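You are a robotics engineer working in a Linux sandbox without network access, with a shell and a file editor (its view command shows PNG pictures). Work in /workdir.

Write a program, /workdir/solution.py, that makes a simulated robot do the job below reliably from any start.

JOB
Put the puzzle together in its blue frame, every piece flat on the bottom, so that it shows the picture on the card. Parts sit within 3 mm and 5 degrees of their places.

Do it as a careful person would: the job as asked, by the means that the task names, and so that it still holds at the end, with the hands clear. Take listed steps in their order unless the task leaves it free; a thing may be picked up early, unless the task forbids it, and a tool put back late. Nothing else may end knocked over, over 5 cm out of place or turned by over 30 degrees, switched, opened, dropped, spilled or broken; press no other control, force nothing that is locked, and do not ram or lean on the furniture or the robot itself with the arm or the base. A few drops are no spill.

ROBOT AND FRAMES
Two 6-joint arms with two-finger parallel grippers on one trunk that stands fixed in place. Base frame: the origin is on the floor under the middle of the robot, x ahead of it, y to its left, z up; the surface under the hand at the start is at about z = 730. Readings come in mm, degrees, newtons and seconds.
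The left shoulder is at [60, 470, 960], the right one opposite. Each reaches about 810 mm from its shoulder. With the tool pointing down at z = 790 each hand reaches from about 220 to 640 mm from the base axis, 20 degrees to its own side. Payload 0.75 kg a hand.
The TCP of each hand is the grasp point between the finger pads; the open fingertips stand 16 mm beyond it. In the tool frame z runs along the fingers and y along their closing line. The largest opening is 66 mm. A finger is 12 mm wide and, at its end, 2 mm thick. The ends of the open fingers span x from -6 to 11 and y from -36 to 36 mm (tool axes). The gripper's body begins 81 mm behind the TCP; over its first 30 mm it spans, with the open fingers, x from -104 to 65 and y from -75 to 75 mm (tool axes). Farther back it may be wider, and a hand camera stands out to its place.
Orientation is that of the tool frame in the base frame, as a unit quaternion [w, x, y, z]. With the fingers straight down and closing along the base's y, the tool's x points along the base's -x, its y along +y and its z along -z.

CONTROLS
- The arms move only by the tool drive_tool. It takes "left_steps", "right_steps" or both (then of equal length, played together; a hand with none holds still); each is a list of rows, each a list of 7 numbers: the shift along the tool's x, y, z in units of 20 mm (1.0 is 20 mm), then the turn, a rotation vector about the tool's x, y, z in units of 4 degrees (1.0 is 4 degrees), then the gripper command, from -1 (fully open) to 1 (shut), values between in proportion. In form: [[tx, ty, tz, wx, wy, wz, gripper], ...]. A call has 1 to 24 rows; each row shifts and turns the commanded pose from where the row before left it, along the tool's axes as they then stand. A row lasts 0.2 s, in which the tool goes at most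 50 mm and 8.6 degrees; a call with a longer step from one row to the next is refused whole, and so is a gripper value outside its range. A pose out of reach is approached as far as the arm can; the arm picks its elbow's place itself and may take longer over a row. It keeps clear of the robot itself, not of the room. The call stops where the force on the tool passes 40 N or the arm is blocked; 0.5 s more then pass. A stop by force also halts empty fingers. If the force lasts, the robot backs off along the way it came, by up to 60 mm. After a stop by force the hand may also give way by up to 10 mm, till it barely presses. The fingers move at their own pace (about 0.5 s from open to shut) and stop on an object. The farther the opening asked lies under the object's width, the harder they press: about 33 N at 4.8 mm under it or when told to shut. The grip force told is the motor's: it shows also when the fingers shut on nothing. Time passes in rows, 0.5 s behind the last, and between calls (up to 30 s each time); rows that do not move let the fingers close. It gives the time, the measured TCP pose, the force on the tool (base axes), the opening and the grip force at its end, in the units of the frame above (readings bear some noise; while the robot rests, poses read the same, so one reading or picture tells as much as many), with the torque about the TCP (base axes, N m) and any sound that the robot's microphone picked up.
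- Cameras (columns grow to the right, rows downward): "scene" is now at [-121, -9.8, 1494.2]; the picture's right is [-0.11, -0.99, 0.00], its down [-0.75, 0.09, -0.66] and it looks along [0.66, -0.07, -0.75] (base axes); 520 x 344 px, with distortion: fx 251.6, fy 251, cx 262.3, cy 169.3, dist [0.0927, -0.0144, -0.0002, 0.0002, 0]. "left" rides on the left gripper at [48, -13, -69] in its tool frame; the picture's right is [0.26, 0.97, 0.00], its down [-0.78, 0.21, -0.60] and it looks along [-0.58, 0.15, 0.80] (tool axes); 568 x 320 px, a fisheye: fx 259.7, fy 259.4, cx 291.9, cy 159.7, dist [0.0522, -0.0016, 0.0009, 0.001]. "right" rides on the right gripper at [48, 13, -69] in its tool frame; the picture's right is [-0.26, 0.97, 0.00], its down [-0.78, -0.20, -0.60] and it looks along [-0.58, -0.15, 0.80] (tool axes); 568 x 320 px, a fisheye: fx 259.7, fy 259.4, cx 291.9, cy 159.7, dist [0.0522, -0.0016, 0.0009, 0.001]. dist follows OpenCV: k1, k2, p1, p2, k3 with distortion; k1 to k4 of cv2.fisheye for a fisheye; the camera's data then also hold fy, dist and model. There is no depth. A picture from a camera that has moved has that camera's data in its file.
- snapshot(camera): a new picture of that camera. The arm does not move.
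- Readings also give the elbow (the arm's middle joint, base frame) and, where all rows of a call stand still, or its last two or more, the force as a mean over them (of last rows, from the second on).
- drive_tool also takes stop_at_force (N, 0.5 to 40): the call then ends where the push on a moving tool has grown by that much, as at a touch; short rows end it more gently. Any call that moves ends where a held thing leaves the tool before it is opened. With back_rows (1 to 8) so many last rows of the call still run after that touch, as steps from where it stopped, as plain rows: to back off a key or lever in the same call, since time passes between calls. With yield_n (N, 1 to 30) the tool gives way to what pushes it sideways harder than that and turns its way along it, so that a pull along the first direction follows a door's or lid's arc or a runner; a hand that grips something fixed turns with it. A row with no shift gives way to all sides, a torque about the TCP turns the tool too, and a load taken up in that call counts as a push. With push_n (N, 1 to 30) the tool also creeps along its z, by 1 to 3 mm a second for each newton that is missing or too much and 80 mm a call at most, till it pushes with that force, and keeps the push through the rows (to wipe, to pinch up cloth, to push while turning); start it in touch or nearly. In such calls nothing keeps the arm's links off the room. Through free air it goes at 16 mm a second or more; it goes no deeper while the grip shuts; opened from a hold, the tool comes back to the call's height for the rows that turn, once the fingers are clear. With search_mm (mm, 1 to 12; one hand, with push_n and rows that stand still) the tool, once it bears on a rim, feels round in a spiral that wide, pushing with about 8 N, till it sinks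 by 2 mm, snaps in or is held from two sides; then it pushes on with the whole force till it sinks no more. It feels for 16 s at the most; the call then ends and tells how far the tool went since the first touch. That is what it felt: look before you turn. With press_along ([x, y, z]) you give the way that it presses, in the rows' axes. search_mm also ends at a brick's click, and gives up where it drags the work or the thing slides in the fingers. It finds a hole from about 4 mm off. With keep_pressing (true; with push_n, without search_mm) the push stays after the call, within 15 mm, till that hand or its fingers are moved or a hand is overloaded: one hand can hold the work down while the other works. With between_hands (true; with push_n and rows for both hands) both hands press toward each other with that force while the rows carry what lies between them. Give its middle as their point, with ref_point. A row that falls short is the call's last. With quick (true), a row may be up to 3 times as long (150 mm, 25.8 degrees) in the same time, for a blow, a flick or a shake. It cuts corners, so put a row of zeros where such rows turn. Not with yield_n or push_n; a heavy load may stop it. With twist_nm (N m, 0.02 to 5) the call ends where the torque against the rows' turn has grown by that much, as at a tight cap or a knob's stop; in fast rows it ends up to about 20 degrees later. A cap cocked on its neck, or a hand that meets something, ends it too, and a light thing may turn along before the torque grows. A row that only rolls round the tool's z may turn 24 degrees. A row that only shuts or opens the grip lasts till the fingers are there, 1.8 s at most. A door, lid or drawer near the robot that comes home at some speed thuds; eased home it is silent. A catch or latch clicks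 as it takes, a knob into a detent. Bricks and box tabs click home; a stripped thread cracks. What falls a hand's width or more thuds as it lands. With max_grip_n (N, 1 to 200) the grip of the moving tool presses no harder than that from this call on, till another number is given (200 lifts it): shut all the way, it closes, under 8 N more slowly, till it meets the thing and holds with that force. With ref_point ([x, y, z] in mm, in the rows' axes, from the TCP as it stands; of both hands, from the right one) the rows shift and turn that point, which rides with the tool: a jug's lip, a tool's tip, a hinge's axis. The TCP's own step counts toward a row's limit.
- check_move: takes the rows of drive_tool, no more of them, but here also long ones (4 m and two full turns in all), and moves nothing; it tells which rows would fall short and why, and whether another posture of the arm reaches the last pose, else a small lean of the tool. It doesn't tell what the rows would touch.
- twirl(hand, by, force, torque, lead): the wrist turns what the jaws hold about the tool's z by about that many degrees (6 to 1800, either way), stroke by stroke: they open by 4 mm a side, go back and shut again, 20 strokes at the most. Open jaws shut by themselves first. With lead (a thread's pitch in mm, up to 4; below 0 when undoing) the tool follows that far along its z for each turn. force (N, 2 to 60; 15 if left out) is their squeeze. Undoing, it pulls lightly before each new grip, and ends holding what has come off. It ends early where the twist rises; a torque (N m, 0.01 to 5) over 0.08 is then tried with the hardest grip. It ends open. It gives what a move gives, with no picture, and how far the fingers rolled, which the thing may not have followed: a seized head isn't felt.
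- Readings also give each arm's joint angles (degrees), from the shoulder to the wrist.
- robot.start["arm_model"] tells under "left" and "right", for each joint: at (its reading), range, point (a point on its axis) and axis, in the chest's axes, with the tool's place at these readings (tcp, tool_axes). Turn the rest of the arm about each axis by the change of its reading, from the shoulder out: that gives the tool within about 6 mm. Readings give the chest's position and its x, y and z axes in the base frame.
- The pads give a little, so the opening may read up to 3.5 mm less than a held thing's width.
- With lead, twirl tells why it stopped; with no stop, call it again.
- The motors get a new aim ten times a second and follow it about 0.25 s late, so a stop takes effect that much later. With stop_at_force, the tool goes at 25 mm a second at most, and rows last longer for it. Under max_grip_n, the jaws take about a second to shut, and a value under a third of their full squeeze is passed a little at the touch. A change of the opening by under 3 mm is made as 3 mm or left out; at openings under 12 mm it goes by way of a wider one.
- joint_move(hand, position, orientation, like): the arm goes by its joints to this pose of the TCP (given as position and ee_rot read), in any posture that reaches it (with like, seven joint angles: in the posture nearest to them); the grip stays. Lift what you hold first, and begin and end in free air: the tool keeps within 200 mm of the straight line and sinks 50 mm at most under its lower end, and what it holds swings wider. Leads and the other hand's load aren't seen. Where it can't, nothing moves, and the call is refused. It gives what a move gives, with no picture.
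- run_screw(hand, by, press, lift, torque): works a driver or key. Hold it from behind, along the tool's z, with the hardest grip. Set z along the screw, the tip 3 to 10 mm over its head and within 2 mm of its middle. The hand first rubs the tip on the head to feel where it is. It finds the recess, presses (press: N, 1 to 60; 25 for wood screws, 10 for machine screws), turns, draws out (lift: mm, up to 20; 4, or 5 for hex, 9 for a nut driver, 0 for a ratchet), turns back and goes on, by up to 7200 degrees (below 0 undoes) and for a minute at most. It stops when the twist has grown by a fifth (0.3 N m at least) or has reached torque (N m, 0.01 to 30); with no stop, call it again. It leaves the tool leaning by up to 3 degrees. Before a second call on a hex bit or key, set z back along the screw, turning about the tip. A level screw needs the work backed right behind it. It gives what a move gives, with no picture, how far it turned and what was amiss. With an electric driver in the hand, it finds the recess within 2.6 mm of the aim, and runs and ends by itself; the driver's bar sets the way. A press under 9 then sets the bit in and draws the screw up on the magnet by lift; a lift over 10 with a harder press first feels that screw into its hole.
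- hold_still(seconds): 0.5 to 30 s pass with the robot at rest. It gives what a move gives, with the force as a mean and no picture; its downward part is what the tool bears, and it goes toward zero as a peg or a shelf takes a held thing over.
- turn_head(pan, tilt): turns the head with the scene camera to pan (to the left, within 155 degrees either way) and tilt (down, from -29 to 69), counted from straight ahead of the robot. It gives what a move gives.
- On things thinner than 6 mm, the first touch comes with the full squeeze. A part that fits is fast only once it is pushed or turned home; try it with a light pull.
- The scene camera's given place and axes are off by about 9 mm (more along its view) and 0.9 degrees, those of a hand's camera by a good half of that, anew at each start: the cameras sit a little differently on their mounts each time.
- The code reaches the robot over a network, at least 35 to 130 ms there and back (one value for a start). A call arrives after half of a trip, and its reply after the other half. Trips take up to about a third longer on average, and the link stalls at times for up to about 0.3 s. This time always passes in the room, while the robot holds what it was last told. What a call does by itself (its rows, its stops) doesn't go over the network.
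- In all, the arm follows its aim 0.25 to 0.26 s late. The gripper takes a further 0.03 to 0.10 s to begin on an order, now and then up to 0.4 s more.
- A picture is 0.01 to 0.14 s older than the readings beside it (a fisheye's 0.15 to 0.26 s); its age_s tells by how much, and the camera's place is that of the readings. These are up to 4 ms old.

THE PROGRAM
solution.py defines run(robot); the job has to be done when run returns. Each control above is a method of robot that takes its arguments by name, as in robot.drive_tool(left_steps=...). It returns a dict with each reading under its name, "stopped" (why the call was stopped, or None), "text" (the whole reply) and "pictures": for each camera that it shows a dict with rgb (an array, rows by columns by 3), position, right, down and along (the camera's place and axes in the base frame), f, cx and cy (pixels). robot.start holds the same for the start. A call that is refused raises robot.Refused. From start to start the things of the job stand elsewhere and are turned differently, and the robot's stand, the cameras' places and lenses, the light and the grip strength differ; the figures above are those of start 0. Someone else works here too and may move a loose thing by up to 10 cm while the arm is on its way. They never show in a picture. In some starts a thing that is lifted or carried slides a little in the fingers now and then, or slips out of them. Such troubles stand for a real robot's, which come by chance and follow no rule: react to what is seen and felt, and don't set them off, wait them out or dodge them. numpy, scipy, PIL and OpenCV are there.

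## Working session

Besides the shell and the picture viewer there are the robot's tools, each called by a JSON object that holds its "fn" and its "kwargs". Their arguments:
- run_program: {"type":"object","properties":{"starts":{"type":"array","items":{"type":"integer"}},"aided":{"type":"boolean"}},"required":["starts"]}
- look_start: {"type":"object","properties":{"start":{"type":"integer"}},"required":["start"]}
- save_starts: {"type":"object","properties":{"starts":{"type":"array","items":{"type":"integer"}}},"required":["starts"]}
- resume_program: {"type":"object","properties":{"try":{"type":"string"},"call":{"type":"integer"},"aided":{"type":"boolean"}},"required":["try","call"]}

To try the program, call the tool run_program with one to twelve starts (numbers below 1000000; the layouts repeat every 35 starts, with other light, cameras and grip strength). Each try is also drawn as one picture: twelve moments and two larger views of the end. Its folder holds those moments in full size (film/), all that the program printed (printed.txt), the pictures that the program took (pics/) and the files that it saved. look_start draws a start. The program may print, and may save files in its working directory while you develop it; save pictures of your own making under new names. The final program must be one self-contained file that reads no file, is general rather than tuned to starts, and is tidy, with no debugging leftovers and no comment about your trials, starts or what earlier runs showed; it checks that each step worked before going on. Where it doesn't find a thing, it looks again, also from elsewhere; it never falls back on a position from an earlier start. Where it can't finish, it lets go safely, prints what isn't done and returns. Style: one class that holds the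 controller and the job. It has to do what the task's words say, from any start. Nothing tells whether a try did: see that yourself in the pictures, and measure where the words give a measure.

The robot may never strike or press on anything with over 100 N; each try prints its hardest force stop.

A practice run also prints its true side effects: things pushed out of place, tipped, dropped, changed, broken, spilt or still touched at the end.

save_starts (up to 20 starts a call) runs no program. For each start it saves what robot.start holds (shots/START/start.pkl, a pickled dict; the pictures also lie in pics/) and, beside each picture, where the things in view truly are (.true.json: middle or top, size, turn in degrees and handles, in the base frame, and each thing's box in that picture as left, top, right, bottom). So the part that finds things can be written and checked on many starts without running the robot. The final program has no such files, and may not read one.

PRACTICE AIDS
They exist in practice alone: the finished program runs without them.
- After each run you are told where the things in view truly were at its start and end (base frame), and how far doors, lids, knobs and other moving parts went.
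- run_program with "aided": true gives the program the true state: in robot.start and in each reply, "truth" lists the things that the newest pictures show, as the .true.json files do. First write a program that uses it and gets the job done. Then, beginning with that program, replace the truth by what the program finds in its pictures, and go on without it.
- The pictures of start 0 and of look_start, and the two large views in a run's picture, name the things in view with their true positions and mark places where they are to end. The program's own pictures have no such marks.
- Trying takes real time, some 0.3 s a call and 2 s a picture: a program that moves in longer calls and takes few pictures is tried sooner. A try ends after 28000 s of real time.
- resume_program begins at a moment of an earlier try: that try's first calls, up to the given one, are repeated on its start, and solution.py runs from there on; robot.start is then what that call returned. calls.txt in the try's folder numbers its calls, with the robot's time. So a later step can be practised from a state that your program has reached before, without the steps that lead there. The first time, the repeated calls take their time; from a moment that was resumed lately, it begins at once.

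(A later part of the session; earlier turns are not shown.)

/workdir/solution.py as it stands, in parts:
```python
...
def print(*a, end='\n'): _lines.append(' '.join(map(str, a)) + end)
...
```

```bash
cd /workdir/dev; sed -n 620,1090p final.py
```

```text
        return found

    # ---- Reading the pictures ----

    def look(self, arm):
        """A new view from the arm's camera, with its colour cast taken out."""
        shot = self.robot.snapshot(camera=arm.hand)["pictures"][arm.hand]
        return self.make_view(arm, shot)

    def make_view(self, arm, shot):
        rgb = np.asarray(shot["rgb"], np.float32)
        pixels = rgb[::4, ::4].reshape(-1, 3)
        hue = chroma(pixels)
        plain = ((pixels.min(1) > 120) & (pixels.max(1) < 250)
                 & (abs(hue[:, 0] - 0.05) < 0.09) & (abs(hue[:, 1]) < 0.05))
        if plain.sum() > 500 and len(arm.tints) < 12:
            arm.tints.append(np.median(unit(pixels[plain]), 0) / unit(np.array([1.06, 1.02, 0.92])))
        if arm.tints:
            rgb = rgb / np.median(arm.tints, 0).astype(np.float32)
        view = SimpleNamespace(
            arm=arm, rgb=rgb, hue=chroma(rgb), joints=arm.joints, camera=self.tool(arm) @ arm.mount,
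            middle=np.array([shot["cx"], shot["cy"]]), focal=np.array([shot["f"], shot["fy"]]),
            distortion=np.r_[np.asarray(shot["dist"])[3::-1], 1])
        view.free = np.zeros(rgb.shape[:2], np.uint8)
        cv2.circle(view.free, tuple(view.middle.astype(int).tolist()), 285, 1, -1)
        lengths = np.arange(0, 81, 5)
        for side in (1, -1):
            outline = np.r_[finger_line("front", arm.opening, side, lengths[::-1]),
                            finger_line("back", arm.opening, side, lengths)]
            self.hide(view, project(view, apply(self.tool(arm), outline)))
        return view

    @staticmethod
    def hide(view, pixels):
        """Mark a polygon of the view, with a small border, as not to be read."""
        polygon = [np.round(pixels).astype(np.int32)]
        view.free = view.free.copy()
        cv2.fillPoly(view.free, polygon, 0)
        cv2.polylines(view.free, polygon, True, 0, 5)

    @staticmethod
    def colour_edges(profile, slope, edges):
        """How well each step along the search lines passes from the inner to the outer colour."""
        hue = chroma(profile)
        inside, outside = np.roll(hue, 4, 1), np.roll(hue, -4, 1)
        inner, outer = edges["inner"][:, None], edges["outer"][:, None]
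        differs = 1 - np.exp(-((inside - outside) ** 2).sum(-1) / 0.08 ** 2)
        strength = np.linalg.norm(slope, axis=2) + abs(slope[..., 0] - slope[..., 2])
        shade = np.clip((120 - np.roll(profile.max(2), 4, 1)) / 50, 0, 1)
        fits = np.where(np.isnan(outer[..., 0]), differs, likeness(outside, np.nan_to_num(outer), shade))
        seams, light = edges["seam"], profile[edges["seam"]].mean(2)
        strength[seams] = 5 * gaussian_filter1d(light, 2.0, axis=1, order=2)
        fits[seams] = light < 0.94 * np.minimum(np.roll(light, 5, 1), np.roll(light, -5, 1))
        return strength, likeness(inside, inner, shade) * fits

    @staticmethod
    def dark_edges(profile, slope, edges):
        """How well each step along the search lines passes from a dark finger to the light."""
        return np.maximum(slope.mean(2), 0), np.roll(profile.max(2), 5, 1) < 100

    def find_edges(self, view, edges, reach, judge):
        """For each modelled edge: its pixel, the direction across it, and the seen edge's offset."""
        pixels = project(view, edges["point"])
        across = unit(project(view, edges["point"] + 0.1 * edges["ahead"]) - pixels)[:, ::-1] * (1, -1)
        outward = project(view, edges["point"] + 0.1 * edges["normal"]) - pixels
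        across *= np.sign((across * outward).sum(1, keepdims=True))
        steps = np.arange(-reach - 4, reach + 4.1, 0.5)
        lines = pixels[:, None] + steps[:, None] * across[:, None]
        profile = sample(view.rgb, lines)
        strength, fits = judge(profile, 2 * gaussian_filter1d(profile, 1.4, axis=1, order=1), edges)
        free = sample(view.free, lines) > 0
        peak = (strength >= np.roll(strength, 1, 1)) & (strength >= np.roll(strength, -1, 1))
        score = np.minimum(strength, 60) * fits * peak * np.roll(free, 3, 1) * np.roll(free, -3, 1)
        score *= (abs(steps) <= reach) * np.exp(-0.5 * (steps / reach) ** 2)
        row, best = np.arange(len(edges)), np.clip(score.argmax(1), 1, len(steps) - 2)
        before, top, after = (strength[row, best + shift] for shift in (-1, 0, 1))
        offsets = steps[best] + 0.25 * (before - after) / np.minimum(before - 2 * top + after, -1e-6)
        found = (score[row, best] > 4) & (fits[row, best] > 0.25)
        return pixels, across, np.where(found, offsets, np.nan), free[:, len(steps) // 2]

    def fit(self, view, edges, start, freedom, reaches, judge=None, play=None):
        """Move a model from a pose till its edges lie on the view's.

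        freedom: how far it may plausibly shift and turn, in its own axes. reaches: the search
        widths in pixels, from coarse to fine. play: how far each of its parts may slide and turn
        by itself. The result has the pose, the slides, the number and the share of visible edge
        samples that fit, and how uncertain the pose remains.
        """
        def points_at(values):
            slides = values[6:].reshape(-1, 3)[parts] if play else np.zeros((1, 3))
            return apply(start @ nudge(values[:6], centre),
                         edges["point"] + slides * (1, 1, 0) + slides[:, 2:] * levers)

        labels, parts = np.unique(edges["part"], return_inverse=True)
        centre = edges["point"].mean(0)
        middles = np.array([edges["point"][edges["part"] == label].mean(0) for label in labels])
        levers = np.radians(np.cross((0, 0, 1), edges["point"] - middles[parts]))
        stiffness = np.diag(1 / np.r_[freedom, np.outer(1 + (labels == RIM), play or ()).ravel()] ** 2)
        change = np.zeros(len(stiffness))
        for reach in reaches:
            placed = moved(edges, start @ nudge(change[:6], centre))
            placed["point"] = points = points_at(change)
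            pixels, across, offsets, free = self.find_edges(view, placed, reach, judge or self.colour_edges)
            gradients = np.stack([((project(view, points + 0.01 * axis) - pixels) * across).sum(1)
                                  for axis in np.eye(3)], 1)
            slopes = np.stack([((points_at(change + 0.01 * axis) - points) * gradients).sum(1)
                               for axis in np.eye(len(change))], 1) * 1e4
            slopes, offsets = slopes[~np.isnan(offsets)], offsets[~np.isnan(offsets)]
            noise, update = max(0.35, reach / 5), np.zeros(len(change))
            for loosen in (3, 2, 1.5, 1, 1, 1):
                misses = offsets - slopes @ update
                weights = 0.15 / (noise ** 2 + (misses / loosen) ** 2)
                information = slopes.T @ (slopes * weights[:, None]) + stiffness
                update = np.linalg.solve(information, slopes.T @ (offsets * weights) - stiffness @ change)
            change = change + update
        count = int((abs(offsets - slopes @ update) < 0.7).sum())
        slides = {label: nudge((x, y, 0, 0, 0, yaw), middle)
                  for label, middle, (x, y, yaw) in zip(labels, middles, change[6:].reshape(-1, 3))}
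        return SimpleNamespace(pose=start @ nudge(change[:6], centre), slides=slides, count=count,
                               support=count / max(free.sum(), min(0.3 * len(edges), 100)),
                               doubt=np.sqrt(np.diag(np.linalg.inv(information))[:6]))

    @staticmethod
    def best_pose(view, features, points, expected, poses):
        """Among many poses of a model, the one where the view best agrees with its colours."""
        expected = expected - expected.mean(0)
        features = cv2.GaussianBlur(features, (0, 0), 2.5).reshape(*view.free.shape, -1)
        features = features * view.free[..., None]
        scores = []
        for first in range(0, len(poses), 2000):
            batch = poses[first:first + 2000]
            places = np.einsum("nij,kj->nki", batch[:, :3, :3], points) + batch[:, None, :3, 3]
            seen = sample(features, project(view, places)).reshape(len(batch), len(points), -1)
            scores.append((seen * expected).sum((1, 2)))
        return poses[np.concatenate(scores).argmax()]

    def find_frame(self, view, near, spread):
        """Search around a pose for the blue rim. The fit, or None."""
        rim, beside = (along_polygon(box(-100 - out, -75 - out, 100 + out, 75 + out), 16)[0]
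                       for out in (9.5, 30))
        within = along_polygon(box(-88, -63, 88, 63), 16)[0]
        for piece in self.placed:
            within = within[painted(self.models[piece].mask, within) == 0]
        points = np.r_[rim, beside, within]
        expected = (np.arange(len(points)) < len(rim))[:, None] * 1.0
        shifts = np.arange(-spread, spread + 1, 10)
        poses = np.array([near @ pose((x, y, z), turn("z", yaw))
                          for yaw in range(-15, 16, 6) for z in (-20, 0, 20)
                          for x, y in grid(shifts, shifts)])
        start = self.best_pose(view, colour_features(view.hue)[..., 0],
                               np.c_[points, np.full(len(points), RIM_Z)], expected, poses)
        fit = self.fit(view, self.landmarks(view, start), start, (30, 30, 30, 6, 6, 6), (16, 12, 8, 5, 3, 2))
        return fit if fit.support > 0.35 and fit.doubt.max() < 1.0 else None

    def landmarks(self, view, frame):
        """The edges of the frame and of the pieces in it, in the puzzle's axes.

        Where the view shows the rim's outer wall, the frame's outline is the foot of that wall.
        """
        rim = self.rim_edges.copy()
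        sight = apply(inverse(frame), view.camera[:3, 3]) - rim["point"]
        rim["point"][(sight * rim["normal"]).sum(1) > 0, 2] = BOARD_Z
        return np.concatenate([rim] + [moved(self.seated_edges(piece), place)
                                       for piece, place in self.placed.items()])

    def seated_edges(self, piece):
        """A piece's edges as they show between the other pieces in the frame."""
        edges = self.models[piece].edges.copy()
        for other in set(self.placed) - {piece}:
            beyond = painted(self.models[other].mask, edges["point"] + 1.5 * edges["normal"])
            edges["seam"] |= np.isnan(edges["outer"][:, 0]) & (beyond > 0)
        edges["point"][edges["seam"]] += HALF_GAP * edges["normal"][edges["seam"]]
        return edges

    def find_card(self, view):
        """The pose of the card's picture, if the view shows the harbour on it, else None."""
        points = grid(np.linspace(-92, 92, 13), np.linspace(-68, 68, 10), [0])
        expected = colour_features(chroma(painted(cv2.blur(self.picture, (60, 60)), points)))
        ahead, aside = self.frame[:2, 3]
        poses = np.array([pose((x, y, CARD_HEIGHT), turn("z", yaw - 90) @ turn("x", 90 - CARD_LEAN))
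                          for yaw in range(-30, 31, 10) for x in np.arange(ahead + 200, ahead + 440, 15)
                          for y in np.arange(aside - 200, aside + 201, 12)])
        start = self.best_pose(view, colour_features(view.hue), points * CARD_SCALE, expected, poses)
        edges = self.inside_edges.copy()
        edges["point"] *= CARD_SCALE
        fit = self.fit(view, edges, start, (20, 20, 20, 4, 8, 3), (10, 8, 5, 3, 2))
        return fit.pose if fit.support > 0.3 else None

    def make_templates(self):
        """Every piece from above at 36 turns, 2.5 mm to the pixel: its colours, their strength, its
        face, and its face with the border that is bare round a piece that lies alone."""
        offsets = grid(np.arange(-18, 19), np.arange(-18, 19)) * 2.5
        features = colour_features(chroma(self.picture[::4, ::4]))
        colours, faces, areas = [], [], []
        for model in self.models:
            mask = model.mask[::4, ::4]
            layers = np.dstack([features * mask[..., None], cv2.dilate(mask, np.ones((21, 21))), mask])
            layers = cv2.GaussianBlur(layers, (0, 0), 3, borderType=cv2.BORDER_CONSTANT)
            for yaw in range(0, 360, 10):
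                points = offsets @ turn("z", yaw)[:2, :2] + model.centre[:2]
                pixels = (points * (2, -2) + (199.5, 149.5))[None]
                patch = sample(layers[..., :4], pixels)[0]
                faces.append(sample(layers[..., 4], pixels)[0] ** 2)
                distance = np.abs(points) - (100, 75)
                colours.append(patch[:, :3].T.ravel())
                areas.append(np.maximum(patch[:, 3], (distance.max(1) > -1) & (distance.max(1) < 5)
                                        & (np.abs(points - model.centre[:2]).max(1) < 32)))
        colours, faces, areas = (np.array(part, np.float32) for part in (colours, faces, areas))
        return colours, (colours.reshape(len(areas), 3, -1) ** 2).sum(1), faces, areas

    def match_pieces(self, view, middle, half, pieces, on_top):
        """Where in an area the view looks like one of these pieces: (score, piece, pose), best first.

        on_top: seek them lying on the frame or on other pieces, not on the bare board or table.
        """
        height = self.frame[2, 3] + (10 if on_top else BOARD_Z + THICKNESS - 2)
        xs, ys = (np.arange(centre - size - 45, centre + size + 45, 2.5)
                  for centre, size in zip(middle, half))
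        points = grid(xs, ys, [height]).reshape(len(xs), len(ys), 3)
        pixels = project(view, points)
        sight = view.camera[:3, 3] - points
        free = (sample(view.free, pixels) > 0) & (sight[..., 2] > 0.45 * np.linalg.norm(sight, axis=2))
        overhang = points + sight * (PLATFORM_TOP - height) / max(sight[0, 0, 2], 100)
        free &= (overhang[..., 0] > PLATFORM_FRONT) & (points[..., 0] > PLATFORM_FRONT)
        free &= (on_top | ~self.on_frame(points)) & ~self.behind_card(view, points)
        blur = max(0.3, 250 / np.linalg.norm(view.camera[:3, 3] - (*middle, height)) - 0.4)
        features = sample(cv2.GaussianBlur(colour_features(view.hue), (0, 0), blur), pixels) * free[..., None]
        layers = np.dstack([features, (features ** 2).sum(2), free]).astype(np.float32)
        windows = np.lib.stride_tricks.sliding_window_view(layers, (37, 37), (0, 1))
        busy = cv2.blur(np.sqrt(layers[..., 3]), (19, 19))[18:-18, 18:-18]
        spots = np.argwhere((busy > 0.07) & (busy > 0.6 * cv2.dilate(busy, np.ones((13, 13)))))
        chosen = (np.array(pieces)[:, None] * 36 + np.arange(36)).ravel()
        colours, energies, faces, areas = (part[chosen] for part in self.templates)
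        areas = faces if on_top else areas
        scores = np.zeros((len(spots), len(chosen)), np.float32)
        for first in range(0, len(spots), 1000):
            patches = windows[tuple(spots[first:first + 1000].T)].reshape(-1, 5, 37 * 37)
            agreement = patches[:, :3].reshape(len(patches), -1) @ colours.T
            shown = patches[:, 4] @ energies.T / energies.sum(1)
            norm = np.sqrt((patches[:, 3] @ areas.T + 2) * (shown * energies.sum(1) + 2))
            scores[first:first + 1000] = agreement / norm * np.minimum(1, 0.55 + 0.5 * shown)
        matches = []
        while scores.size and scores.max() > 0.66 and len(matches) < 30:
            spot, template = np.unravel_index(scores.argmax(), scores.shape)
            piece, yaw = divmod(int(chosen[template]), 36)
            place = pose(points[tuple(spots[spot] + 18)], turn("z", 10 * yaw))
            matches.append((float(scores[spot, template]), piece, place @ pose(-self.models[piece].centre)))
            near = np.linalg.norm(spots - spots[spot], axis=1) < 14
            rivals = scores[near]
            rivals[(rivals < scores[spot, template] - 0.06) | (chosen // 36 == piece)] = 0
            scores[near] = rivals
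        return matches

    def on_frame(self, points):
        """Which points lie on the rim or on a piece in the frame."""
        local = apply(inverse(self.frame), points)
        outside = (np.abs(local[..., :2]) - RIM_OUTER).max(-1)
        covered = (outside < 4) & (outside > -21)
        for piece in self.placed:
            covered |= (outside < 0) & (painted(self.models[piece].mask, local) > 0)
        return covered

    def behind_card(self, view, points):
        """Which points a view shows the card's picture at."""
        if self.card is None:
            return np.zeros(points.shape[:-1], bool)
        eye, local = apply(inverse(self.card), view.camera[:3, 3]), apply(inverse(self.card), points)
        share = eye[2] / (eye[2] - local[..., 2] + 1e-9)
        crossing = eye + share[..., None] * (local - eye)
        return (share > 0) & (np.abs(crossing[..., :2]) < CARD_SCALE * np.array([108, 83])).all(-1)

    def search_widths(self, view, piece, place):
        """From coarse to fine, the widths in pixels that a piece's edges are sought in."""
        distance = np.linalg.norm(apply(place, self.models[piece].centre) - view.camera[:3, 3])
        return [max(2.0, round(width * view.focal[0] / distance)) for width in (5, 3.5, 2, 1, 0.5)]

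    def fit_piece(self, view, piece, start, coarse=True):
        """Fit a piece near a pose, trying tilted starts too if a level one doesn't do."""
        model, widths, best = self.models[piece], self.search_widths(view, piece, start), None
        for tilt in ((0, 0), (13, 0), (-13, 0), (0, 13), (0, -13)):
            guess = start @ nudge((0, 0, 0, *tilt, 0), model.centre)
            fit = self.fit(view, model.edges, guess, (5, 5, 6, 5, 5, 6), widths)
            if best is None or fit.support > best.support:
                best = fit
            if best.support > 0.7 or not coarse:
                break
        return best

    def fit_seated(self, view, piece, place):
        """Fit a piece between its neighbours, near a pose in the frame."""
        start = self.puzzle @ place
        return self.fit(view, self.seated_edges(piece), start, (2, 2, 3, 3, 3, 2),
                        self.search_widths(view, piece, start)[1:])

    # ---- Getting to know the arms and the table ----

    def calibrate_mount(self, arm, view):
        """Find where the camera sits on the hand from how it sees the fingertips."""
        edges, tool = finger_edges(arm.opening), self.tool(arm)
        view = SimpleNamespace(**{**vars(view), "free": np.ones_like(view.free)})
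        light = np.minimum(view.rgb.max(2), 130) / 130
        aside = np.cross(edges["ahead"], unit(edges["point"] - arm.mount[:3, 3]))
        aside = unit(aside * (aside * edges["normal"]).sum(1, keepdims=True))
        sight = arm.mount[:3, :3] @ np.diag([1, 1, 2])
        poses = np.array([tool @ pose(sight @ shift) for shift in grid(*[np.arange(-10, 11)] * 3)])
        start = self.best_pose(view, light, np.r_[edges["point"] + 1.3 * aside, edges["point"] - 1.3 * aside],
                               np.repeat([[1.0], [-1.0]], len(edges), 0), poses)
        fit = self.fit(view, edges, start, (4, 4, 4, 0.4, 0.4, 0.4), (5, 3, 2, 2), self.dark_edges)
        if fit.support > 0.8:
            arm.mount = inverse(fit.pose) @ view.camera
        return fit.support > 0.8

    def find_fingertips(self):
        """Calibrate both cameras' mounts, over the light table where the first picture won't do."""
        def over_table(arm):
            self.set_opening(arm, FULL_OPENING)
            for heading, (x, y) in itertools.product((180, 90, -90), ((400, 100), (380, 250))):
                tool = pose((x, y if arm.hand == "left" else -y - 250, 840), upright(heading))
                if self.travel(arm, tool) and self.calibrate_mount(arm, self.look(arm)):
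                    return True
            return False

        unknown = [arm for hand, arm in self.arms.items()
                   if not self.calibrate_mount(arm, self.make_view(arm, self.robot.start["pictures"][hand]))]
        return all(over_table(arm) for arm in unknown)

    def sight_frame(self, arm, sightings, near, spread):
        """Look for the frame from where the arm is, and refine the arms' joint errors by it."""
        view = self.look(arm)
        fit = self.find_frame(view, near, spread)
        if fit:
            sightings.append((arm, arm.joints, inverse(view.camera) @ fit.pose))
            self.solve_offsets(sightings)
        return view, fit

    def solve_offsets(self, sightings):
        """The joint errors and the frame's pose that make all sightings of it agree."""
        def unpack(values):
            offsets = dict(zip(self.arms, values[:12].reshape(2, 6)))
            return offsets, pose(values[12:15], turn("z", values[15]))

        def misses(values):
            offsets, frame = unpack(values)
            parts = [values[:12] / np.tile((1.2, 0.8, 0.8, 3, 2, 2.5), 2),
                     [(values[14] - FACE_HEIGHT) / 3, (values[15] + 90) / 4]]
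            for arm, joints, seen in sightings:
                found = forward(arm.hand, joints + offsets[arm.hand]) @ arm.mount @ seen
                parts.append(change_of(inverse(frame) @ found, np.zeros(3)) / (2, 2, 1, 0.4, 0.4, 0.3))
            return np.concatenate(parts)

        arm, joints, seen = sightings[-1]
        guess = (forward(arm.hand, joints + arm.offsets) @ arm.mount @ seen)[:3, 3]
        values = least_squares(misses, np.r_[np.zeros(12), guess, -90], loss="soft_l1", f_scale=2).x
        offsets, self.frame = unpack(values)
        for hand, arm in self.arms.items():
            arm.offsets = offsets[hand]

    def calibrate(self):
        """View the frame from several postures of each arm. The views, or None if it isn't found."""
        right, sightings, views = self.arms["right"], [], []
        for arm in self.arms.values():
            self.set_opening(arm, FULL_OPENING)
        for x, y in ((400, -180), (330, -80), (450, -300), (330, -400), (400, 0)):
            near = pose((x, y, FACE_HEIGHT), turn("z", -90))
            spots = self.viewpoints(right, near[:3, 3], 380, (15, 30, 45))
            if spots and self.travel(right, min(spots.values(), key=lambda tool: self.effort(right, tool))):
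                view, fit = self.sight_frame(right, sightings, near, 150)
                if fit:
                    views.append(view)
                    break
        else:
            return None
        for arm in (right, self.arms["left"]):
            spots = self.viewpoints(arm, self.frame[:3, 3], 350, (0, 15, 30, 45, 60))
            if len(spots) < 6:
                spots = self.viewpoints(arm, self.frame[:3, 3], 430, (15, 30, 40, 50, 60))
            for tool in self.spread_out(arm, list(spots.values()), 4):
                if self.travel(arm, tool):
                    views.append(self.sight_frame(arm, sightings, self.frame, 70)[0])
            self.seek_card(views)
        return [self.refresh(view) for view in views]

    def seek_card(self, views):
        """Find the card in these views, or else in new ones of the room behind the frame."""
        for view in views:
            if self.card is None:
                self.card = self.find_card(self.refresh(view))
        for aside, variant in itertools.product((0, 150, -150), (0, 1)):
            if self.card is None:
                view = self.view_spot(apply(self.frame, (aside, 300, 60)), 400, variant, (45, 60, 75))
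                self.card = self.find_card(view) if view else None

    def relocate(self, arm):
        """Find the frame again after it has been moved. False if it isn't found."""
        spots = self.viewpoints(arm, self.frame[:3, 3], 330, (0, 15, 30, 45))
        for tool in sorted(spots.values(), key=lambda tool: self.effort(arm, tool))[:9:3]:
            if not self.travel(arm, tool):
                continue
            view = self.look(arm)
            if arm.held and not self.sight_held(arm, view):
                return False
            fit = self.find_frame(view, self.frame, 120)
            if fit:
                x, y, _, _, _, yaw = change_of(inverse(self.frame) @ fit.pose, np.zeros(3))
                self.frame = self.frame @ pose((x, y, 0), turn("z", yaw))
                return True
        return False

    def effort(self, arm, tool):
        """Roughly how long the way to a pose is, in degrees of the joints."""
        return np.abs(backward(arm.hand, tool) - arm.joints) @ (2, 1, 1, 0.5, 0.5, 1)

    def spread_out(self, arm, tools, count):
        """Up to `count` of these poses that differ most, in an order that saves turning."""
        postures = np.array([backward(arm.hand, tool) for tool in tools]).reshape(-1, 6)
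        weighted, chosen = postures * (2, 1, 1, 1, 1, 0.6), []
        for _ in range(min(count, len(tools))):
            others = weighted[chosen] if chosen else weighted.mean(0, keepdims=True)
            chosen.append(np.linalg.norm(weighted[:, None] - others, axis=2).min(1).argmax())
        chosen.sort(key=lambda index: postures[index, 5], reverse=bool(arm.joints[5] > 0))
        return [tools[index] for index in chosen]

    def refresh(self, view):
        """Place an earlier view's camera by what is now known of its arm."""
        view.camera = forward(view.arm.hand, view.joints + view.arm.offsets) @ view.arm.mount
        return view

    def centre_of(self, piece):
        return apply(self.loose[piece].pose, self.models[piece].centre)

    def note_pieces(self, view, middle, half):
        """Enter the loose pieces that a view shows in an area. The fits, by piece."""
        wanted = [piece for piece in PIECES if piece not in self.placed
                  and not any(arm.held and arm.held.piece == piece for arm in self.arms.values())]
        found = []
        for score, piece, start in self.match_pieces(view, middle, half, wanted, False) if wanted else ():
            fit = self.fit_piece(view, piece, start, coarse=score > 0.75)
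            if fit.support > 0.35:
                found.append((score + 0.3 * fit.support, piece, fit))
        fits = {}
        for quality, piece, fit in sorted(found, key=lambda each: -each[0]):
            centre = apply(fit.pose, self.models[piece].centre)
            rivals = [other for other in self.loose
                      if (other == piece) != (np.linalg.norm(self.centre_of(other) - centre) < 30)]
            if piece in fits or quality < 0.9 or any(
                    other in fits or self.loose[other].quality > quality for other in rivals):
                continue
            for other in rivals:
                del self.loose[other]
            fits[piece], doubt = fit, fit.doubt[:3].max() + fit.doubt[3:].max()
            known = self.loose.get(piece)
            if known is None or doubt < known.doubt:
                self.loose[piece] = SimpleNamespace(pose=fit.pose, quality=quality, doubt=doubt)
            self.loose[piece].quality = max(quality, known.quality if known else 0)
        return fits

    def note_fallen(self, view, piece, middle):
        """Enter a piece that a view shows on top of other things near a spot. False if it doesn't."""
        fits = [self.fit_piece(view, piece, start)
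                for _, _, start in self.match_pieces(view, middle, (120, 120), [piece], True)[:6]]
        best = max(fits, key=lambda fit: fit.support, default=None)
        if best and best.support > 0.5:
            self.loose[piece] = SimpleNamespace(pose=best.pose, quality=1.0 + 0.3 * best.support, doubt=0.0)
        return piece in self.loose

    def view_spot(self, target, distance, variant=0, leans=(0, 15, 30, 45)):
        """Look at a point with the nearer arm that can; variants look from other sides."""
        for arm in sorted(self.arms.values(), key=lambda arm: np.linalg.norm(SHOULDERS[arm.hand] - target)):
            spots = self.viewpoints(arm, target, distance, leans)
            ranked = sorted(spots, key=lambda key: self.effort(arm, spots[key]) + 5 * abs(key[1] - 15))
            if ranked and self.travel(arm, spots[ranked[3 * variant % len(ranked)]]):
```

```bash
cd /workdir/dev; sed -n 1305,1640p final.py
```

```text
        """The next move, as a function to call, or None.

        Pieces go in from the far left corner on, so that each meets two neighbours at most. One that
        keeps failing has to wait, and others that lie loose in the frame are first taken out.
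        """
        def delay(piece):
            awaited = sum(joint[2] not in self.placed for _, _, joint in piece_sides(piece)[2:] if joint)
            return awaited + self.mishaps(piece) // 4

        queue = sorted((piece for piece in ORDER if piece in self.loose), key=delay)
        strays = [piece for piece in queue
                  if self.is_in_frame(self.centre_of(piece)) and self.mishaps(piece) < 8]
        strays = [] if strays == queue[:1] else sorted(strays, key=lambda piece: -self.centre_of(piece)[2])
        for index, piece in enumerate(strays + queue):
            if (shift := self.plan_slide(piece)) is not None:
                return partial(self.slide_piece, piece, shift)
            if plan := self.plan(piece, away=index < len(strays)):
                return partial(self.move_piece, piece, *plan)
        return None

    # ---- Picking up ----

    def sight_piece(self, arm, piece, search):
        """Fit a loose piece in a new view, searching round its last place if asked. The fit, or None."""
        view, known = self.look(arm), self.loose[piece]
        centre = self.centre_of(piece)
        fit = self.fit_piece(view, piece, known.pose, coarse=False)
        if search or fit.support < 0.55:
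            known.quality = 0
            found = self.note_pieces(view, centre[:2], (140, 140)).get(piece, fit)
            fit = max(fit, found, key=lambda each: each.support)
        if fit.support < 0.5:
            self.loose.pop(piece, None)
            return None
        self.loose[piece] = SimpleNamespace(pose=fit.pose, quality=1.0 + 0.3 * fit.support, doubt=0.0)
        return fit

    def pick(self, arm, piece, grip):
        """Take a piece by a planned grip and lift it. False, with an empty hand, if that failed."""
        expected = self.loose[piece].pose
        self.set_opening(arm, min(grip.width + 13, FULL_OPENING))
        if not self.travel(arm, raised(expected @ grip.tool, 50)):
            return self.give_up(arm, piece, grip)
        found = self.sight_piece(arm, piece, search=True)
        if not found:
            return False
        change = change_of(inverse(expected) @ found.pose, self.models[piece].centre)
        if (np.linalg.norm(change[:3]) > 25 or np.linalg.norm(change[3:]) > 12 or self.is_nearly_in(piece)
                or self.reachable(arm.hand, found.pose @ grip.tool, 1.5) is None):
            return False
        if not self.straddle(arm, piece, grip):
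            return self.give_up(arm, piece, grip)
        self.set_opening(arm, grip.width - 7)
        arm.held = SimpleNamespace(piece=piece, width=grip.width,
                                   pose=grip.swing @ inverse(self.tool(arm)) @ self.loose[piece].pose)
        if abs(arm.opening - grip.width + 1) < 3.2:
            self.rise(arm, 35)
            if self.sight_held(arm, self.look(arm)):
                del self.loose[piece]
                return True
        return self.give_up(arm, piece, grip)

    def straddle(self, arm, piece, grip):
        """Bring the open fingers down beside a piece by sight, asking a little less the longer it
        takes. False if they don't get there."""
        height = 15.0
        for attempt in range(10):
            goal = self.loose[piece].pose @ pose((0, 0, height)) @ grip.tool
            if not (self.step(arm, goal, pace=8) and self.sight_piece(arm, piece, search=False)):
                return False
            miss = change_of(inverse(self.loose[piece].pose) @ self.tool(arm) @ inverse(grip.tool),
                             apply(grip.tool, TIP))
            along, across, above = abs(miss[:2] @ grip.facing), abs(miss[1::-1] @ grip.facing), miss[2]
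            extra = max(attempt - 2, 0) / 5
            if (height == 0 and along < 1.5 + extra and across < 2 + extra
                    and -1 - extra < above < (grip.slack if extra else 1)):
                return True
            height = 0.0 if along < 3 and across < 3.5 and above < height + 4.5 else 15.0
        return False

    def give_up(self, arm, piece, grip):
        """Let go, get clear, and remember that this grip didn't work."""
        self.failures.append((piece, arm.hand, id(grip)))
        arm.held = None
        self.set_opening(arm, FULL_OPENING)
        self.rise(arm, 45)
        return False

    def rise(self, arm, height):
        tool = self.tool(arm)
        return self.step(arm, raised(tool, min(height, max(830 - tool[2, 3], 0))), pace=15, learn=0)

    def sight_held(self, arm, view):
        """Update how the piece lies in the fingers and mask it in the view. False if it is gone."""
        held, model = arm.held, self.models[arm.held.piece]
        if arm.opening < held.width - 4.5:
            return False
        start = self.tool(arm) @ held.pose
        fit = self.fit(view, model.edges, start, (1, 1, 1, 2, 2, 1), (4, 2, 2))
        if fit.support < 0.65:
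            fit = max(fit, self.fit_piece(view, held.piece, start), key=lambda each: each.support)
        if fit.support < 0.4:
            return False
        held.pose = inverse(self.tool(arm)) @ fit.pose
        prism = apply(fit.pose, np.r_[model.outline, model.outline - (0, 0, THICKNESS)])
        pixels = project(view, prism).reshape(2, -1, 2)
        for part in np.linspace(0, 1, 7):
            self.hide(view, pixels[0] + part * (pixels[1] - pixels[0]))
        return True

    # ---- Putting in ----

    def sight_puzzle(self, view, tracking):
        """Update the poses of the frame and the pieces in it from a view. False if it isn't seen.

        Where the rim shows clearly and the pieces don't agree with it, the rim alone counts.
        """
        freedom, reaches = ((0.8, 0.8, 0.6, 0.2, 0.2, 0.4), (6, 4, 2, 2)) if tracking else (
            (4, 4, 3, 0.8, 0.8, 1), (14, 9, 5, 3, 2))
        edges = self.landmarks(view, self.puzzle)
        fit = self.fit(view, edges, self.puzzle, freedom, reaches, play=(0.4, 0.4, 0.5))
        if tracking and fit.support < 0.4:
            return self.sight_puzzle(view, False)
        if not tracking:
            rim = self.fit(view, edges[edges["part"] == RIM], self.puzzle, freedom, reaches)
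            gap = abs(apply(inverse(rim.pose) @ fit.pose, self.rim_edges["point"])[:, 2] - RIM_Z).max()
            if rim.support > 0.8 and rim.doubt[2] < 0.7 and (gap > 3 or fit.support < 0.35):
                self.puzzle = rim.pose
                return True
        if fit.support < 0.35:
            return False
        self.puzzle = fit.pose @ fit.slides[RIM]
        for piece, place in self.placed.items():
            self.placed[piece] = inverse(fit.slides[RIM]) @ fit.slides[piece] @ place
        return True

    def seat(self, piece):
        """The pose in the frame that leaves a piece most room between its neighbours."""
        sides, centre = piece_sides(piece), self.models[piece].centre
        slopes, shifts = list(0.12 * np.eye(3)), [0.0] * 3
        for index, (normal, distance, joint) in enumerate(sides):
            if joint and joint[2] in self.placed:
                head = joint[0] + joint[1] * KNOB_REACH * normal
                spots = [(head, normal), (head, normal[::-1]), (head, normal[::-1])]
                spots += [(normal * distance + sides[other][0] * sides[other][1], normal)
                          for other in (index - 1, index - 3)]
                for point, direction in spots:
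                    point, direction = np.r_[point, 0], np.r_[direction, 0]
                    slopes.append([*direction[:2], np.radians(np.cross(point - centre, direction)[2])])
                    shifts.append((apply(self.placed[joint[2]], point) - point) @ direction)
        x, y, yaw = np.linalg.lstsq(np.array(slopes), np.array(shifts), rcond=None)[0]
        return nudge((x, y, 0, 0, 0, yaw), centre)

    def held_place(self, arm):
        return inverse(self.puzzle) @ self.tool(arm) @ arm.held.pose

    def held_heights(self, arm):
        """The heights of the held piece's underside over the frame's floor."""
        return apply(self.held_place(arm), self.models[arm.held.piece].outline)[:, 2]

    def sunk(self, piece, place):
        """How far a piece at a pose in the frame has sunk between its neighbours, at the least."""
        edges = self.seated_edges(piece)
        return THICKNESS - apply(place, edges["point"][edges["seam"]])[:, 2].max(initial=0)

    def watch(self, arm, moved_freely):
        """Follow the held piece and the frame after a move.

        Raises LookupError if the arm was stopped, the piece or the frame is no longer seen, or the
        piece is being levered round in the fingers.
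        """
        view = self.look(arm)
        if not (self.sight_held(arm, view) and self.sight_puzzle(view, tracking=True) and moved_freely):
            raise LookupError
        if np.linalg.norm(change_of(arm.held.pose @ inverse(arm.held.arrival), TIP)[3:]) > 14:
            raise LookupError

    def steer(self, arm, goal, pace=6.0, learn=0.0):
        """Step the held piece to a pose in the frame and look. How far its underside is off sideways."""
        self.watch(arm, self.step(arm, self.puzzle @ goal @ inverse(arm.held.pose), pace, learn))
        model = self.models[arm.held.piece]
        underside = model.outline - (0, 0, THICKNESS)
        return abs(apply(self.held_place(arm), underside) - apply(goal, underside))[:, :2].max()

    def interlock(self, arm):
        """Set the held piece on its neighbours and wiggle it till it sinks in. False if it won't."""
        piece = arm.held.piece
        underside = self.models[piece].centre - (0, 0, THICKNESS)
        for press in (3.0, 3.0, 4.0, 2.5):
            for attempt in range(4):
                miss = self.steer(arm, raised(self.seat(piece), THICKNESS + 2.5), learn=0.5)
                if miss < 1.2 + 0.2 * attempt and self.held_heights(arm).max() < THICKNESS + 5.5:
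                    break
            self.steer(arm, raised(self.seat(piece), THICKNESS - 1), pace=1.0)
            for radius in (1.2, 2.0, 2.8, 3.6, 2.0, 3.2):
                depth = self.sunk(piece, self.held_place(arm))
                if depth > 2.2:
                    return True
                if np.ptp(self.held_heights(arm)) > 4:
                    self.steer(arm, raised(self.seat(piece), THICKNESS - depth - 2), pace=1.5)
                point = apply(self.tool(arm) @ arm.held.pose, underside)
                miss = (apply(self.puzzle @ self.seat(piece), underside) - point)[:2]
                self.watch(arm, self.rub(arm, point, press, spiral(miss, 1.2 if depth > 1.2 else radius)))
            if self.sunk(piece, self.held_place(arm)) > 1.8:
                return True
            self.steer(arm, raised(self.held_place(arm), 6.0), pace=2.0)
        return False

    def lowest_height(self, arm):
        """How far over the floor the held piece has to stay for the fingers to clear the others."""
        half = arm.held.width / 2
        spans = np.outer((-1, 1), (half + 2, half + 5, half + 8)).ravel()
        ends = apply(inverse(arm.held.pose), np.r_[grid((-2, 3, 8), spans, [16]), grid((-7, 12), spans, [8])])
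        return max(0.0, (self.top_at(ends) - ends[:, 2]).max())

    def lower(self, arm):
        """Take the held piece past the rim and as far down as the fingers allow. False if it hangs
        on the top of a neighbour."""
        rim = THICKNESS + RIM_Z
        inward = -sum((normal for normal, _, joint in piece_sides(arm.held.piece) if not joint), np.zeros(2))
        for margin in (0.8, 1.2, 1.8, 2.4) if inward.any() else ():
            lowest = self.lowest_height(arm)
            self.steer(arm, pose((*margin * inward, rim + 2.5)), learn=0.25)
            self.steer(arm, pose((*margin * inward, max(lowest - 2, rim - 5))), pace=2.0)
            heights = self.held_heights(arm)
            if heights.max() > THICKNESS - 1:
                return False
            if heights.max() < max(rim - 0.8, lowest + 0.6):
                break
        for _ in range(3):
            lowest = self.lowest_height(arm)
            miss = self.steer(arm, pose((0, 0, lowest - 0.3)), pace=3.0, learn=0.25)
            heights = self.held_heights(arm)
            if heights.max() > THICKNESS - 1 or (heights.min() < lowest + 1.0 and miss < 1.0):
                break
        return heights.max() < THICKNESS - 1

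    def hover(self, arm):
        """Carry the held piece over its place and sight the frame, seeking it anew if it has moved."""
        for _ in range(3):
            goal = self.frame @ inverse(arm.held.pose)
            if self.strain(arm.hand, goal, margin=1.0) == np.inf or not self.travel(arm, raised(goal, 42)):
                return False
            view, self.puzzle = self.look(arm), self.frame
            if not self.sight_held(arm, view):
                return False
            if self.sight_puzzle(view, tracking=False):
                return True
            if not self.relocate(arm):
                return False
        return False

    def insert(self, arm):
        """Bring the held piece into its place. False if it isn't in.

        A piece that is hooked into others is never drawn out again, for it would lift them too.
        """
        piece = arm.held.piece
        if not self.hover(arm):
            return False
        arm.held.arrival = arm.held.pose
        alone = not any(joint and joint[2] in self.placed for _, _, joint in piece_sides(piece))
        try:
            for _ in range(2):
                self.steer(arm, raised(self.seat(piece), THICKNESS + 9), pace=8, learn=0.7)
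                if not (alone or self.interlock(arm)):
                    return False
                if self.lower(arm):
                    return True
                self.steer(arm, raised(self.held_place(arm), 12.0))
        except LookupError:
            return self.held_heights(arm).max() < THICKNESS - 2.5
        return False

    def release(self, arm):
        """Open the fingers a little, rise, and note where the piece now lies.

        If it comes along, on a fingertip that is wedged in a seam, lay it back, rock the finger
        free and return False, for its neighbours were lifted too.
        """
        held, arm.held = arm.held, None
        rest = self.tool(arm) @ held.pose
        self.loose[held.piece] = SimpleNamespace(pose=rest, quality=0.0, doubt=9.0)
        self.set_opening(arm, min(held.width + 9, FULL_OPENING))
        self.rise(arm, 35)
        for attempt, swing in enumerate(ROCKS):
            side, hold = self.sight_clinging(arm, held)
            if not side:
                return attempt == 0
            self.rock(arm, rest @ inverse(hold) @ pose((0, -3 * side, 0)),
                      TIP + (0, side * arm.opening / 2, 0), np.array(swing))
            self.rise(arm, 35)
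        return False

    def sight_clinging(self, arm, held):
        """The side of the finger that a released piece clings to, or 0, and its pose in the hand."""
        view, tool = self.look(arm), self.tool(arm)
        for side in (-1, 1):
            start = tool @ pose((0, side * (arm.opening - held.width) / 2, 0)) @ held.pose
            fit = self.fit_piece(view, held.piece, start, coarse=False)
            shift = change_of(inverse(start) @ fit.pose, self.models[held.piece].centre)[:3]
            if fit.support > 0.6 and np.linalg.norm(shift) < 8:
                return side, inverse(tool) @ fit.pose
        return 0, None

    def rock(self, arm, tool, pivot, swing):
        """Go to a pose and swing to and fro about a point of the hand, as far as the arm can."""
        for share in (0, 1, -1, 0):
            goal = tool @ nudge((0, 0, 0, *share * swing), pivot)
            if self.reachable(arm.hand, goal, 1.0) is not None and self.clearance(goal) > 5:
                if not self.step(arm, goal, pace=6.0, learn=0):
                    return

    def put_down(self, arm, rest):
        """Set the held piece down at a resting pose. False if it was lost on the way."""
        if not self.travel(arm, raised(rest, 35) @ inverse(arm.held.pose)):
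            return False
        if not self.sight_held(arm, self.look(arm)):
            return False
        for height in (5.0, 0.0):
            self.step(arm, raised(rest, height) @ inverse(arm.held.pose), learn=0.5 * (height > 0))
        return True

    def put_down_here(self, arm):
        """Lower the held piece, if it is still there, onto whatever lies under it."""
        if self.sight_held(arm, self.look(arm)):
            tool = self.tool(arm)
            face = apply(inverse(self.frame) @ tool @ arm.held.pose, self.models[arm.held.piece].outline)
            self.step(arm, raised(tool, (self.top_at(face) + THICKNESS - face[:, 2]).max()), learn=0)

    def top_at(self, points):
        """The height of the table, board, frame or placed piece under points in the puzzle's axes."""
        outside = (np.abs(points[..., :2]) - RIM_OUTER).max(-1)
        off_board = (np.abs(points[..., :2]) - BOARD_OUTER).max(-1) > 3
        tops = np.select([off_board, outside > 0, outside > -RIM_WIDTH],
                         [TABLE_Z, BOARD_Z, RIM_Z], -THICKNESS)
```

```bash
cd /workdir/dev; sed -n 1640,1903p final.py
```

```text
                         [TABLE_Z, BOARD_Z, RIM_Z], -THICKNESS)
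        for piece in self.placed:
            tops[(outside <= -RIM_WIDTH) & (painted(self.models[piece].mask, points) > 0)] = 0
        return tops

    # ---- Checking ----

    def book(self, view, piece, guess):
        """Fit a piece at its seat, or else near a guess, and book it as placed if it lies flat
        between its neighbours, otherwise as loose. Its pose in the frame, or None if it isn't seen."""
        self.placed.pop(piece, None)
        self.loose.pop(piece, None)
        model, seat = self.models[piece], self.seat(piece)
        fit = self.fit_seated(view, piece, seat)
        if fit.support < 0.75:
            fit = max(fit, self.fit_piece(view, piece, guess), key=lambda each: each.support)
        if fit.support < 0.5:
            return None
        place = inverse(self.puzzle) @ fit.pose
        if self.is_flat(piece, place) and self.distance(piece, inverse(seat) @ place) < 3.5:
            self.placed[piece] = nudge(change_of(place, model.centre) * (1, 1, 0, 0, 0, 1), model.centre)
        else:
            self.loose[piece] = SimpleNamespace(pose=fit.pose, quality=1.0 + 0.3 * fit.support, doubt=0.0)
        return place

    def is_flat(self, piece, place):
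        return apply(place, self.models[piece].outline)[:, 2].max() < 1.7

    def is_hooked(self, piece, place):
        """Whether a piece at a pose in the frame is near enough to its seat to be pressed home."""
        return self.distance(piece, inverse(self.seat(piece)) @ place) < 6 and self.sunk(piece, place) > 2

    def is_nearly_in(self, piece):
        """Whether pressing a loose piece home is still worth a try."""
        return (self.checks.count(piece) < 2
                and self.is_hooked(piece, inverse(self.frame) @ self.loose[piece].pose))

    def is_covered(self, piece):
        """Whether a loose piece lies on a placed one."""
        centre = apply(self.frame, self.models[piece].centre)
        return any(np.linalg.norm((self.centre_of(other) - centre)[:2]) < 43 for other in self.loose)

    def distance(self, piece, place):
        """How far a pose is from the piece's place, in mm; a turn counts in the tolerances' ratio."""
        x, y, _, _, _, yaw = change_of(place, self.models[piece].centre)
        return max(np.hypot(x, y), abs(yaw) * 3 / 5)

    def stroke_off_rim(self, piece, place):
        """Where the fingertips start and end to push a piece off the rim, or None if it isn't on it."""
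        model, strokes = self.models[piece], {}
        underside = apply(place, model.outline - (0, 0, THICKNESS))
        for normal, distance, joint in piece_sides(piece):
            normal = np.r_[normal, 0]
            outermost = underside[(underside @ normal).argmax()]
            overhang = outermost @ normal - distance
            if not joint and overhang > 1 and outermost[2] > RIM_Z - 1.5:
                edge = model.centre + (distance - model.centre @ normal) * normal + (0, 0, 2.5)
                strokes[overhang] = edge + (overhang + 11) * normal, edge
        return strokes[max(strokes)] if strokes else None

    def press(self, piece, place):
        """With shut fingers, push a piece off the rim, or else press it down and to its place.
        The arm used, or None."""
        spot = self.models[piece].centre + np.r_[np.clip(place[2, :2] * 150, -9, 9), 0]
        top, stroke = apply(place, spot), self.stroke_off_rim(piece, place)
        first, last = stroke or (top + (0, 0, 5), np.r_[top[:2], -1])
        arm, touch = self.plan_touch(piece, self.frame, last)
        if not arm:
            return None
        self.set_opening(arm, 0.0)
        self.puzzle, ready = self.frame, pose(first - last) @ touch
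        if (self.travel(arm, self.frame @ raised(ready, 32 - first[2]))
                and self.sight_puzzle(self.look(arm), tracking=False)
                and self.step(arm, self.puzzle @ ready)
                and self.step(arm, self.puzzle @ touch, pace=2.0, learn=0) and not stroke):
            self.slide_tip(arm, self.puzzle[:2, :2] @ (spot - top)[:2], shake=not self.is_flat(piece, place))
        self.rise(arm, 40)
        self.set_opening(arm, FULL_OPENING)
        return arm

    def slide_tip(self, arm, shift, shake):
        """Bear down with the fingertips and move them by a level shift, after a shake if asked."""
        tip = apply(self.tool(arm), TIP)
        goal = tip[:2] + shift
        for _ in range(1 + shake):
            self.rub(arm, tip, 5.0, spiral((0, 0), 2.0) if shake else np.zeros((2, 2)))
            tip = apply(self.tool(arm), TIP)
        for extra in (1.5, 2.5, 3.5, 4.5):
            miss = goal - tip[:2]
            if np.linalg.norm(miss) < 0.7:
                break
            self.rub(arm, tip, 3.5, np.outer(np.linspace(0.25, 1, 4), miss + extra * unit(miss)))
            tip = apply(self.tool(arm), TIP)

    def settle(self, arm, piece, guess, tolerance):
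        """Check a piece in the frame from where the arm is, and press it home if it stands proud
        or lies off its place. True if it was right at the first look."""
        for attempt in range(4):
            view = self.look(arm)
            place = self.book(view, piece, guess) if self.sight_puzzle(view, tracking=False) else None
            if place is None:
                self.recover(piece, apply(guess, self.models[piece].centre))
                return False
            if piece in self.placed and self.distance(piece, place) < tolerance:
                return attempt == 0
            if attempt == 3 or not self.is_hooked(piece, place):
                return False
            guess, arm = self.puzzle @ place, self.press(piece, place)
            if not arm:
                return False

    def check(self, piece, guess, tolerance):
        """Go and settle a piece that should be at its seat. True if it was right."""
        self.checks.append(piece)
        view = self.view_spot(apply(self.frame, self.models[piece].centre), 130, self.checks.count(piece) - 1,
                              leans=(5, 15, 25))
        self.puzzle = self.frame
        return bool(view) and self.settle(view.arm, piece, guess, tolerance)

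    def recover(self, piece, spot):
        """Look for a piece that went astray near a spot."""
        self.placed.pop(piece, None)
        self.loose.pop(piece, None)
        for variant in range(4):
            view = self.view_spot(np.r_[spot[:2], FACE_HEIGHT], 230 - 50 * (variant % 2), variant)
            if view and (piece in self.note_pieces(view, spot[:2], (150, 150))
                         or self.note_fallen(view, piece, spot[:2])):
                return

    def inspect(self, pieces, tolerance):
        """Look at these placed pieces from close above, and correct those that need it.
        True if all were right."""
        due = list(pieces)
        for variant, aside in itertools.product(range(2), (-50, 50)):
            group = [piece for piece in due if self.models[piece].centre[0] * aside > 0]
            view = group and self.view_spot(apply(self.frame, (aside, 0, 0)), 160, variant, (15, 25))
            self.puzzle = self.frame
            if not view or not self.sight_puzzle(view, tracking=False):
                continue
            for piece in group:
                fit = self.fit_seated(view, piece, self.placed[piece])
                place = inverse(self.puzzle) @ fit.pose
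                if (fit.support > 0.6 and self.is_flat(piece, place)
                        and self.distance(piece, self.placed[piece]) < tolerance):
                    due.remove(piece)
        return all([self.check(piece, self.frame @ self.placed[piece], tolerance) for piece in due])

    # ---- The job ----

    def move_piece(self, piece, arm, grip, rest):
        """Take a piece into the frame or to a resting pose, and see what became of it.
        False if the pieces in the frame may have been disturbed."""
        origin = self.centre_of(piece)
        clear = not self.is_in_frame(origin)
        if not self.pick(arm, piece, grip):
            if piece not in self.loose:
                self.recover(piece, origin)
            return clear
        self.checks.clear()
        if rest is None and self.insert(arm):
            clear &= self.release(arm)
            clear &= self.settle(arm, piece, self.loose[piece].pose, tolerance=4.0)
            if piece not in self.placed:
                self.failures.append((piece, arm.hand, id(grip)))
            return clear
        if rest is None:
            self.failures.append((piece, arm.hand, id(grip)))
            self.rise(arm, 30)
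            clear, rest = False, self.refuge(arm) if self.sight_held(arm, self.look(arm)) else None
        rested = rest is not None and self.put_down(arm, rest)
        if not rested:
            self.put_down_here(arm)
        spot = self.tool(arm)[:3, 3]
        self.release(arm)
        if not (rested and self.sight_piece(arm, piece, search=False)):
            self.recover(piece, spot)
        return clear

    def slide_piece(self, piece, shift):
        """Slide a loose piece by a level shift, bearing on its middle with shut fingers, and see
        where it got to; or, if another is in the way, lay that one elsewhere.
        False if the pieces in the frame may have been disturbed."""
        self.slides.append(piece)
        if others := self.in_the_way(piece, shift):
            plan = self.plan(others[0], away=True)
            return not plan or self.move_piece(others[0], *plan)
        origin = self.centre_of(piece)
        arm, touch = self.plan_touch(piece, self.loose[piece].pose, self.models[piece].centre)
        if not arm:
            return True
        if (self.travel(arm, raised(self.loose[piece].pose @ touch, 50))
                and self.sight_piece(arm, piece, search=True)
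                and np.linalg.norm(self.centre_of(piece) - origin) < 15):
            start = self.loose[piece].pose @ touch
            self.set_opening(arm, 0.0)
            self.step(arm, raised(start, 10))
            for part in np.linspace(0, 1, 12):
                if not self.step(arm, pose(part * shift) @ raised(start, -6), learn=0):
                    break
            self.rise(arm, 45)
            self.set_opening(arm, FULL_OPENING)
        self.recover(piece, origin + shift / 2)
        return True

    def refuge(self, arm):
        """The easiest resting pose for the held piece, or None."""
        centre = self.models[arm.held.piece].centre
        rests = [pose(spot, turn("z", yaw)) @ pose(-centre)
                 for spot in self.resting_places(arm.held.piece)[::3] for yaw in range(0, 360, 45)]
        tools = [rest @ inverse(arm.held.pose) for rest in rests]
        costs = [self.strain(arm.hand, tool) + self.effort(arm, tool) / 100 for tool in tools]
        for index in np.argsort(costs)[:5]:
            if costs[index] < np.inf and self.allowed(arm, tools[index]):
                return rests[index]
        return None

    def assemble(self):
        """Put in all the pieces. Inspect them after any trouble, and at the end till all are right."""
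        sought, inspections, suspects = [], 0, set()
        for _ in range(MOST_MOVES):
            left = [piece for piece in ORDER if piece not in self.placed]
            exposed = [piece for piece in self.placed if piece in suspects and not self.is_covered(piece)]
            hooked = [piece for piece in self.loose if self.is_nearly_in(piece)]
            if not left:
                inspections += 1
                if inspections > 4 or self.inspect(ORDER, tolerance=2.0):
                    return
            elif left[0] not in self.loose and sought.count(left[0]) < 2:
                sought.append(left[0])
                self.survey(left[:1])
            elif exposed:
                suspects -= set(exposed)
                self.inspect(exposed, tolerance=4.0)
            elif hooked:
                self.check(hooked[0], self.loose[hooked[0]].pose, tolerance=4.0)
            elif not (move := self.next_move()):
                return
            elif not move():
                suspects = set(self.placed)

    def run(self):
        """Find the frame, the card and the pieces, do the puzzle, and take the hands away."""
        if not self.find_fingertips():
            print("Not done, no piece is in place: the cameras could not make out the fingertips.")
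            return
        views = self.calibrate()
        if not views:
            print("Not done, no piece is in place: the blue frame was not found.")
            return
        for view in views:
            self.note_pieces(view, self.frame[:2, 3], (300, 500))
        self.survey(PIECES)
        self.assemble()
        for arm in self.arms.values():
            if not arm.parked:
                self.park(arm)
        left = [piece for piece in PIECES
                if piece not in self.placed or self.distance(piece, self.placed[piece]) > 3]
        print(f"Not done: pieces {left} are not in their places." if left else "The puzzle is complete.")


def run(robot):
    PuzzleJob(robot).run()
```

```bash
cd /workdir/dev; cp final.py ../solution.py; cp final.py final_047.py; cp -r src src_047; python -m py_compile ../solution.py && echo ok; grep -n -E "note\(|open\(|pickle|print\(|truth|TODO|debug" ../solution.py; python -m pyflakes ../solution.py 2>&1 | head; python - <<'E'
import itertools
used=set()
out=[]
lay=[29,30,31,32,33,34,21,25,0,1,2,3, 4,5,6,7,8,9,10,11,12,13,14,15, 16,17,18,19,20,22,23,24,26,27,28,29]
for i,l in enumerate(lay):
    b=128000+1000*i
    out.append(b+(l-b)%35)
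print(out[:12],out[12:24],out[24:],sep='\n')
E
```

```text
ok
1883:            print("Not done, no piece is in place: the cameras could not make out the fingertips.")
1887:            print("Not done, no piece is in place: the blue frame was not found.")
1898:        print(f"Not done: pieces {left} are not in their places." if left else "The puzzle is complete.")
python3.13: No module named pyflakes
[128024, 129005, 130021, 131002, 132018, 133034, 134001, 135020, 136010, 137026, 138007, 139023]
[140004, 141020, 142001, 143017, 144033, 145014, 146030, 147011, 148027, 149008, 150024, 151005]
[152021, 153002, 154018, 155034, 156015, 157032, 158013, 159029, 160011, 161027, 162008, 163024]
```

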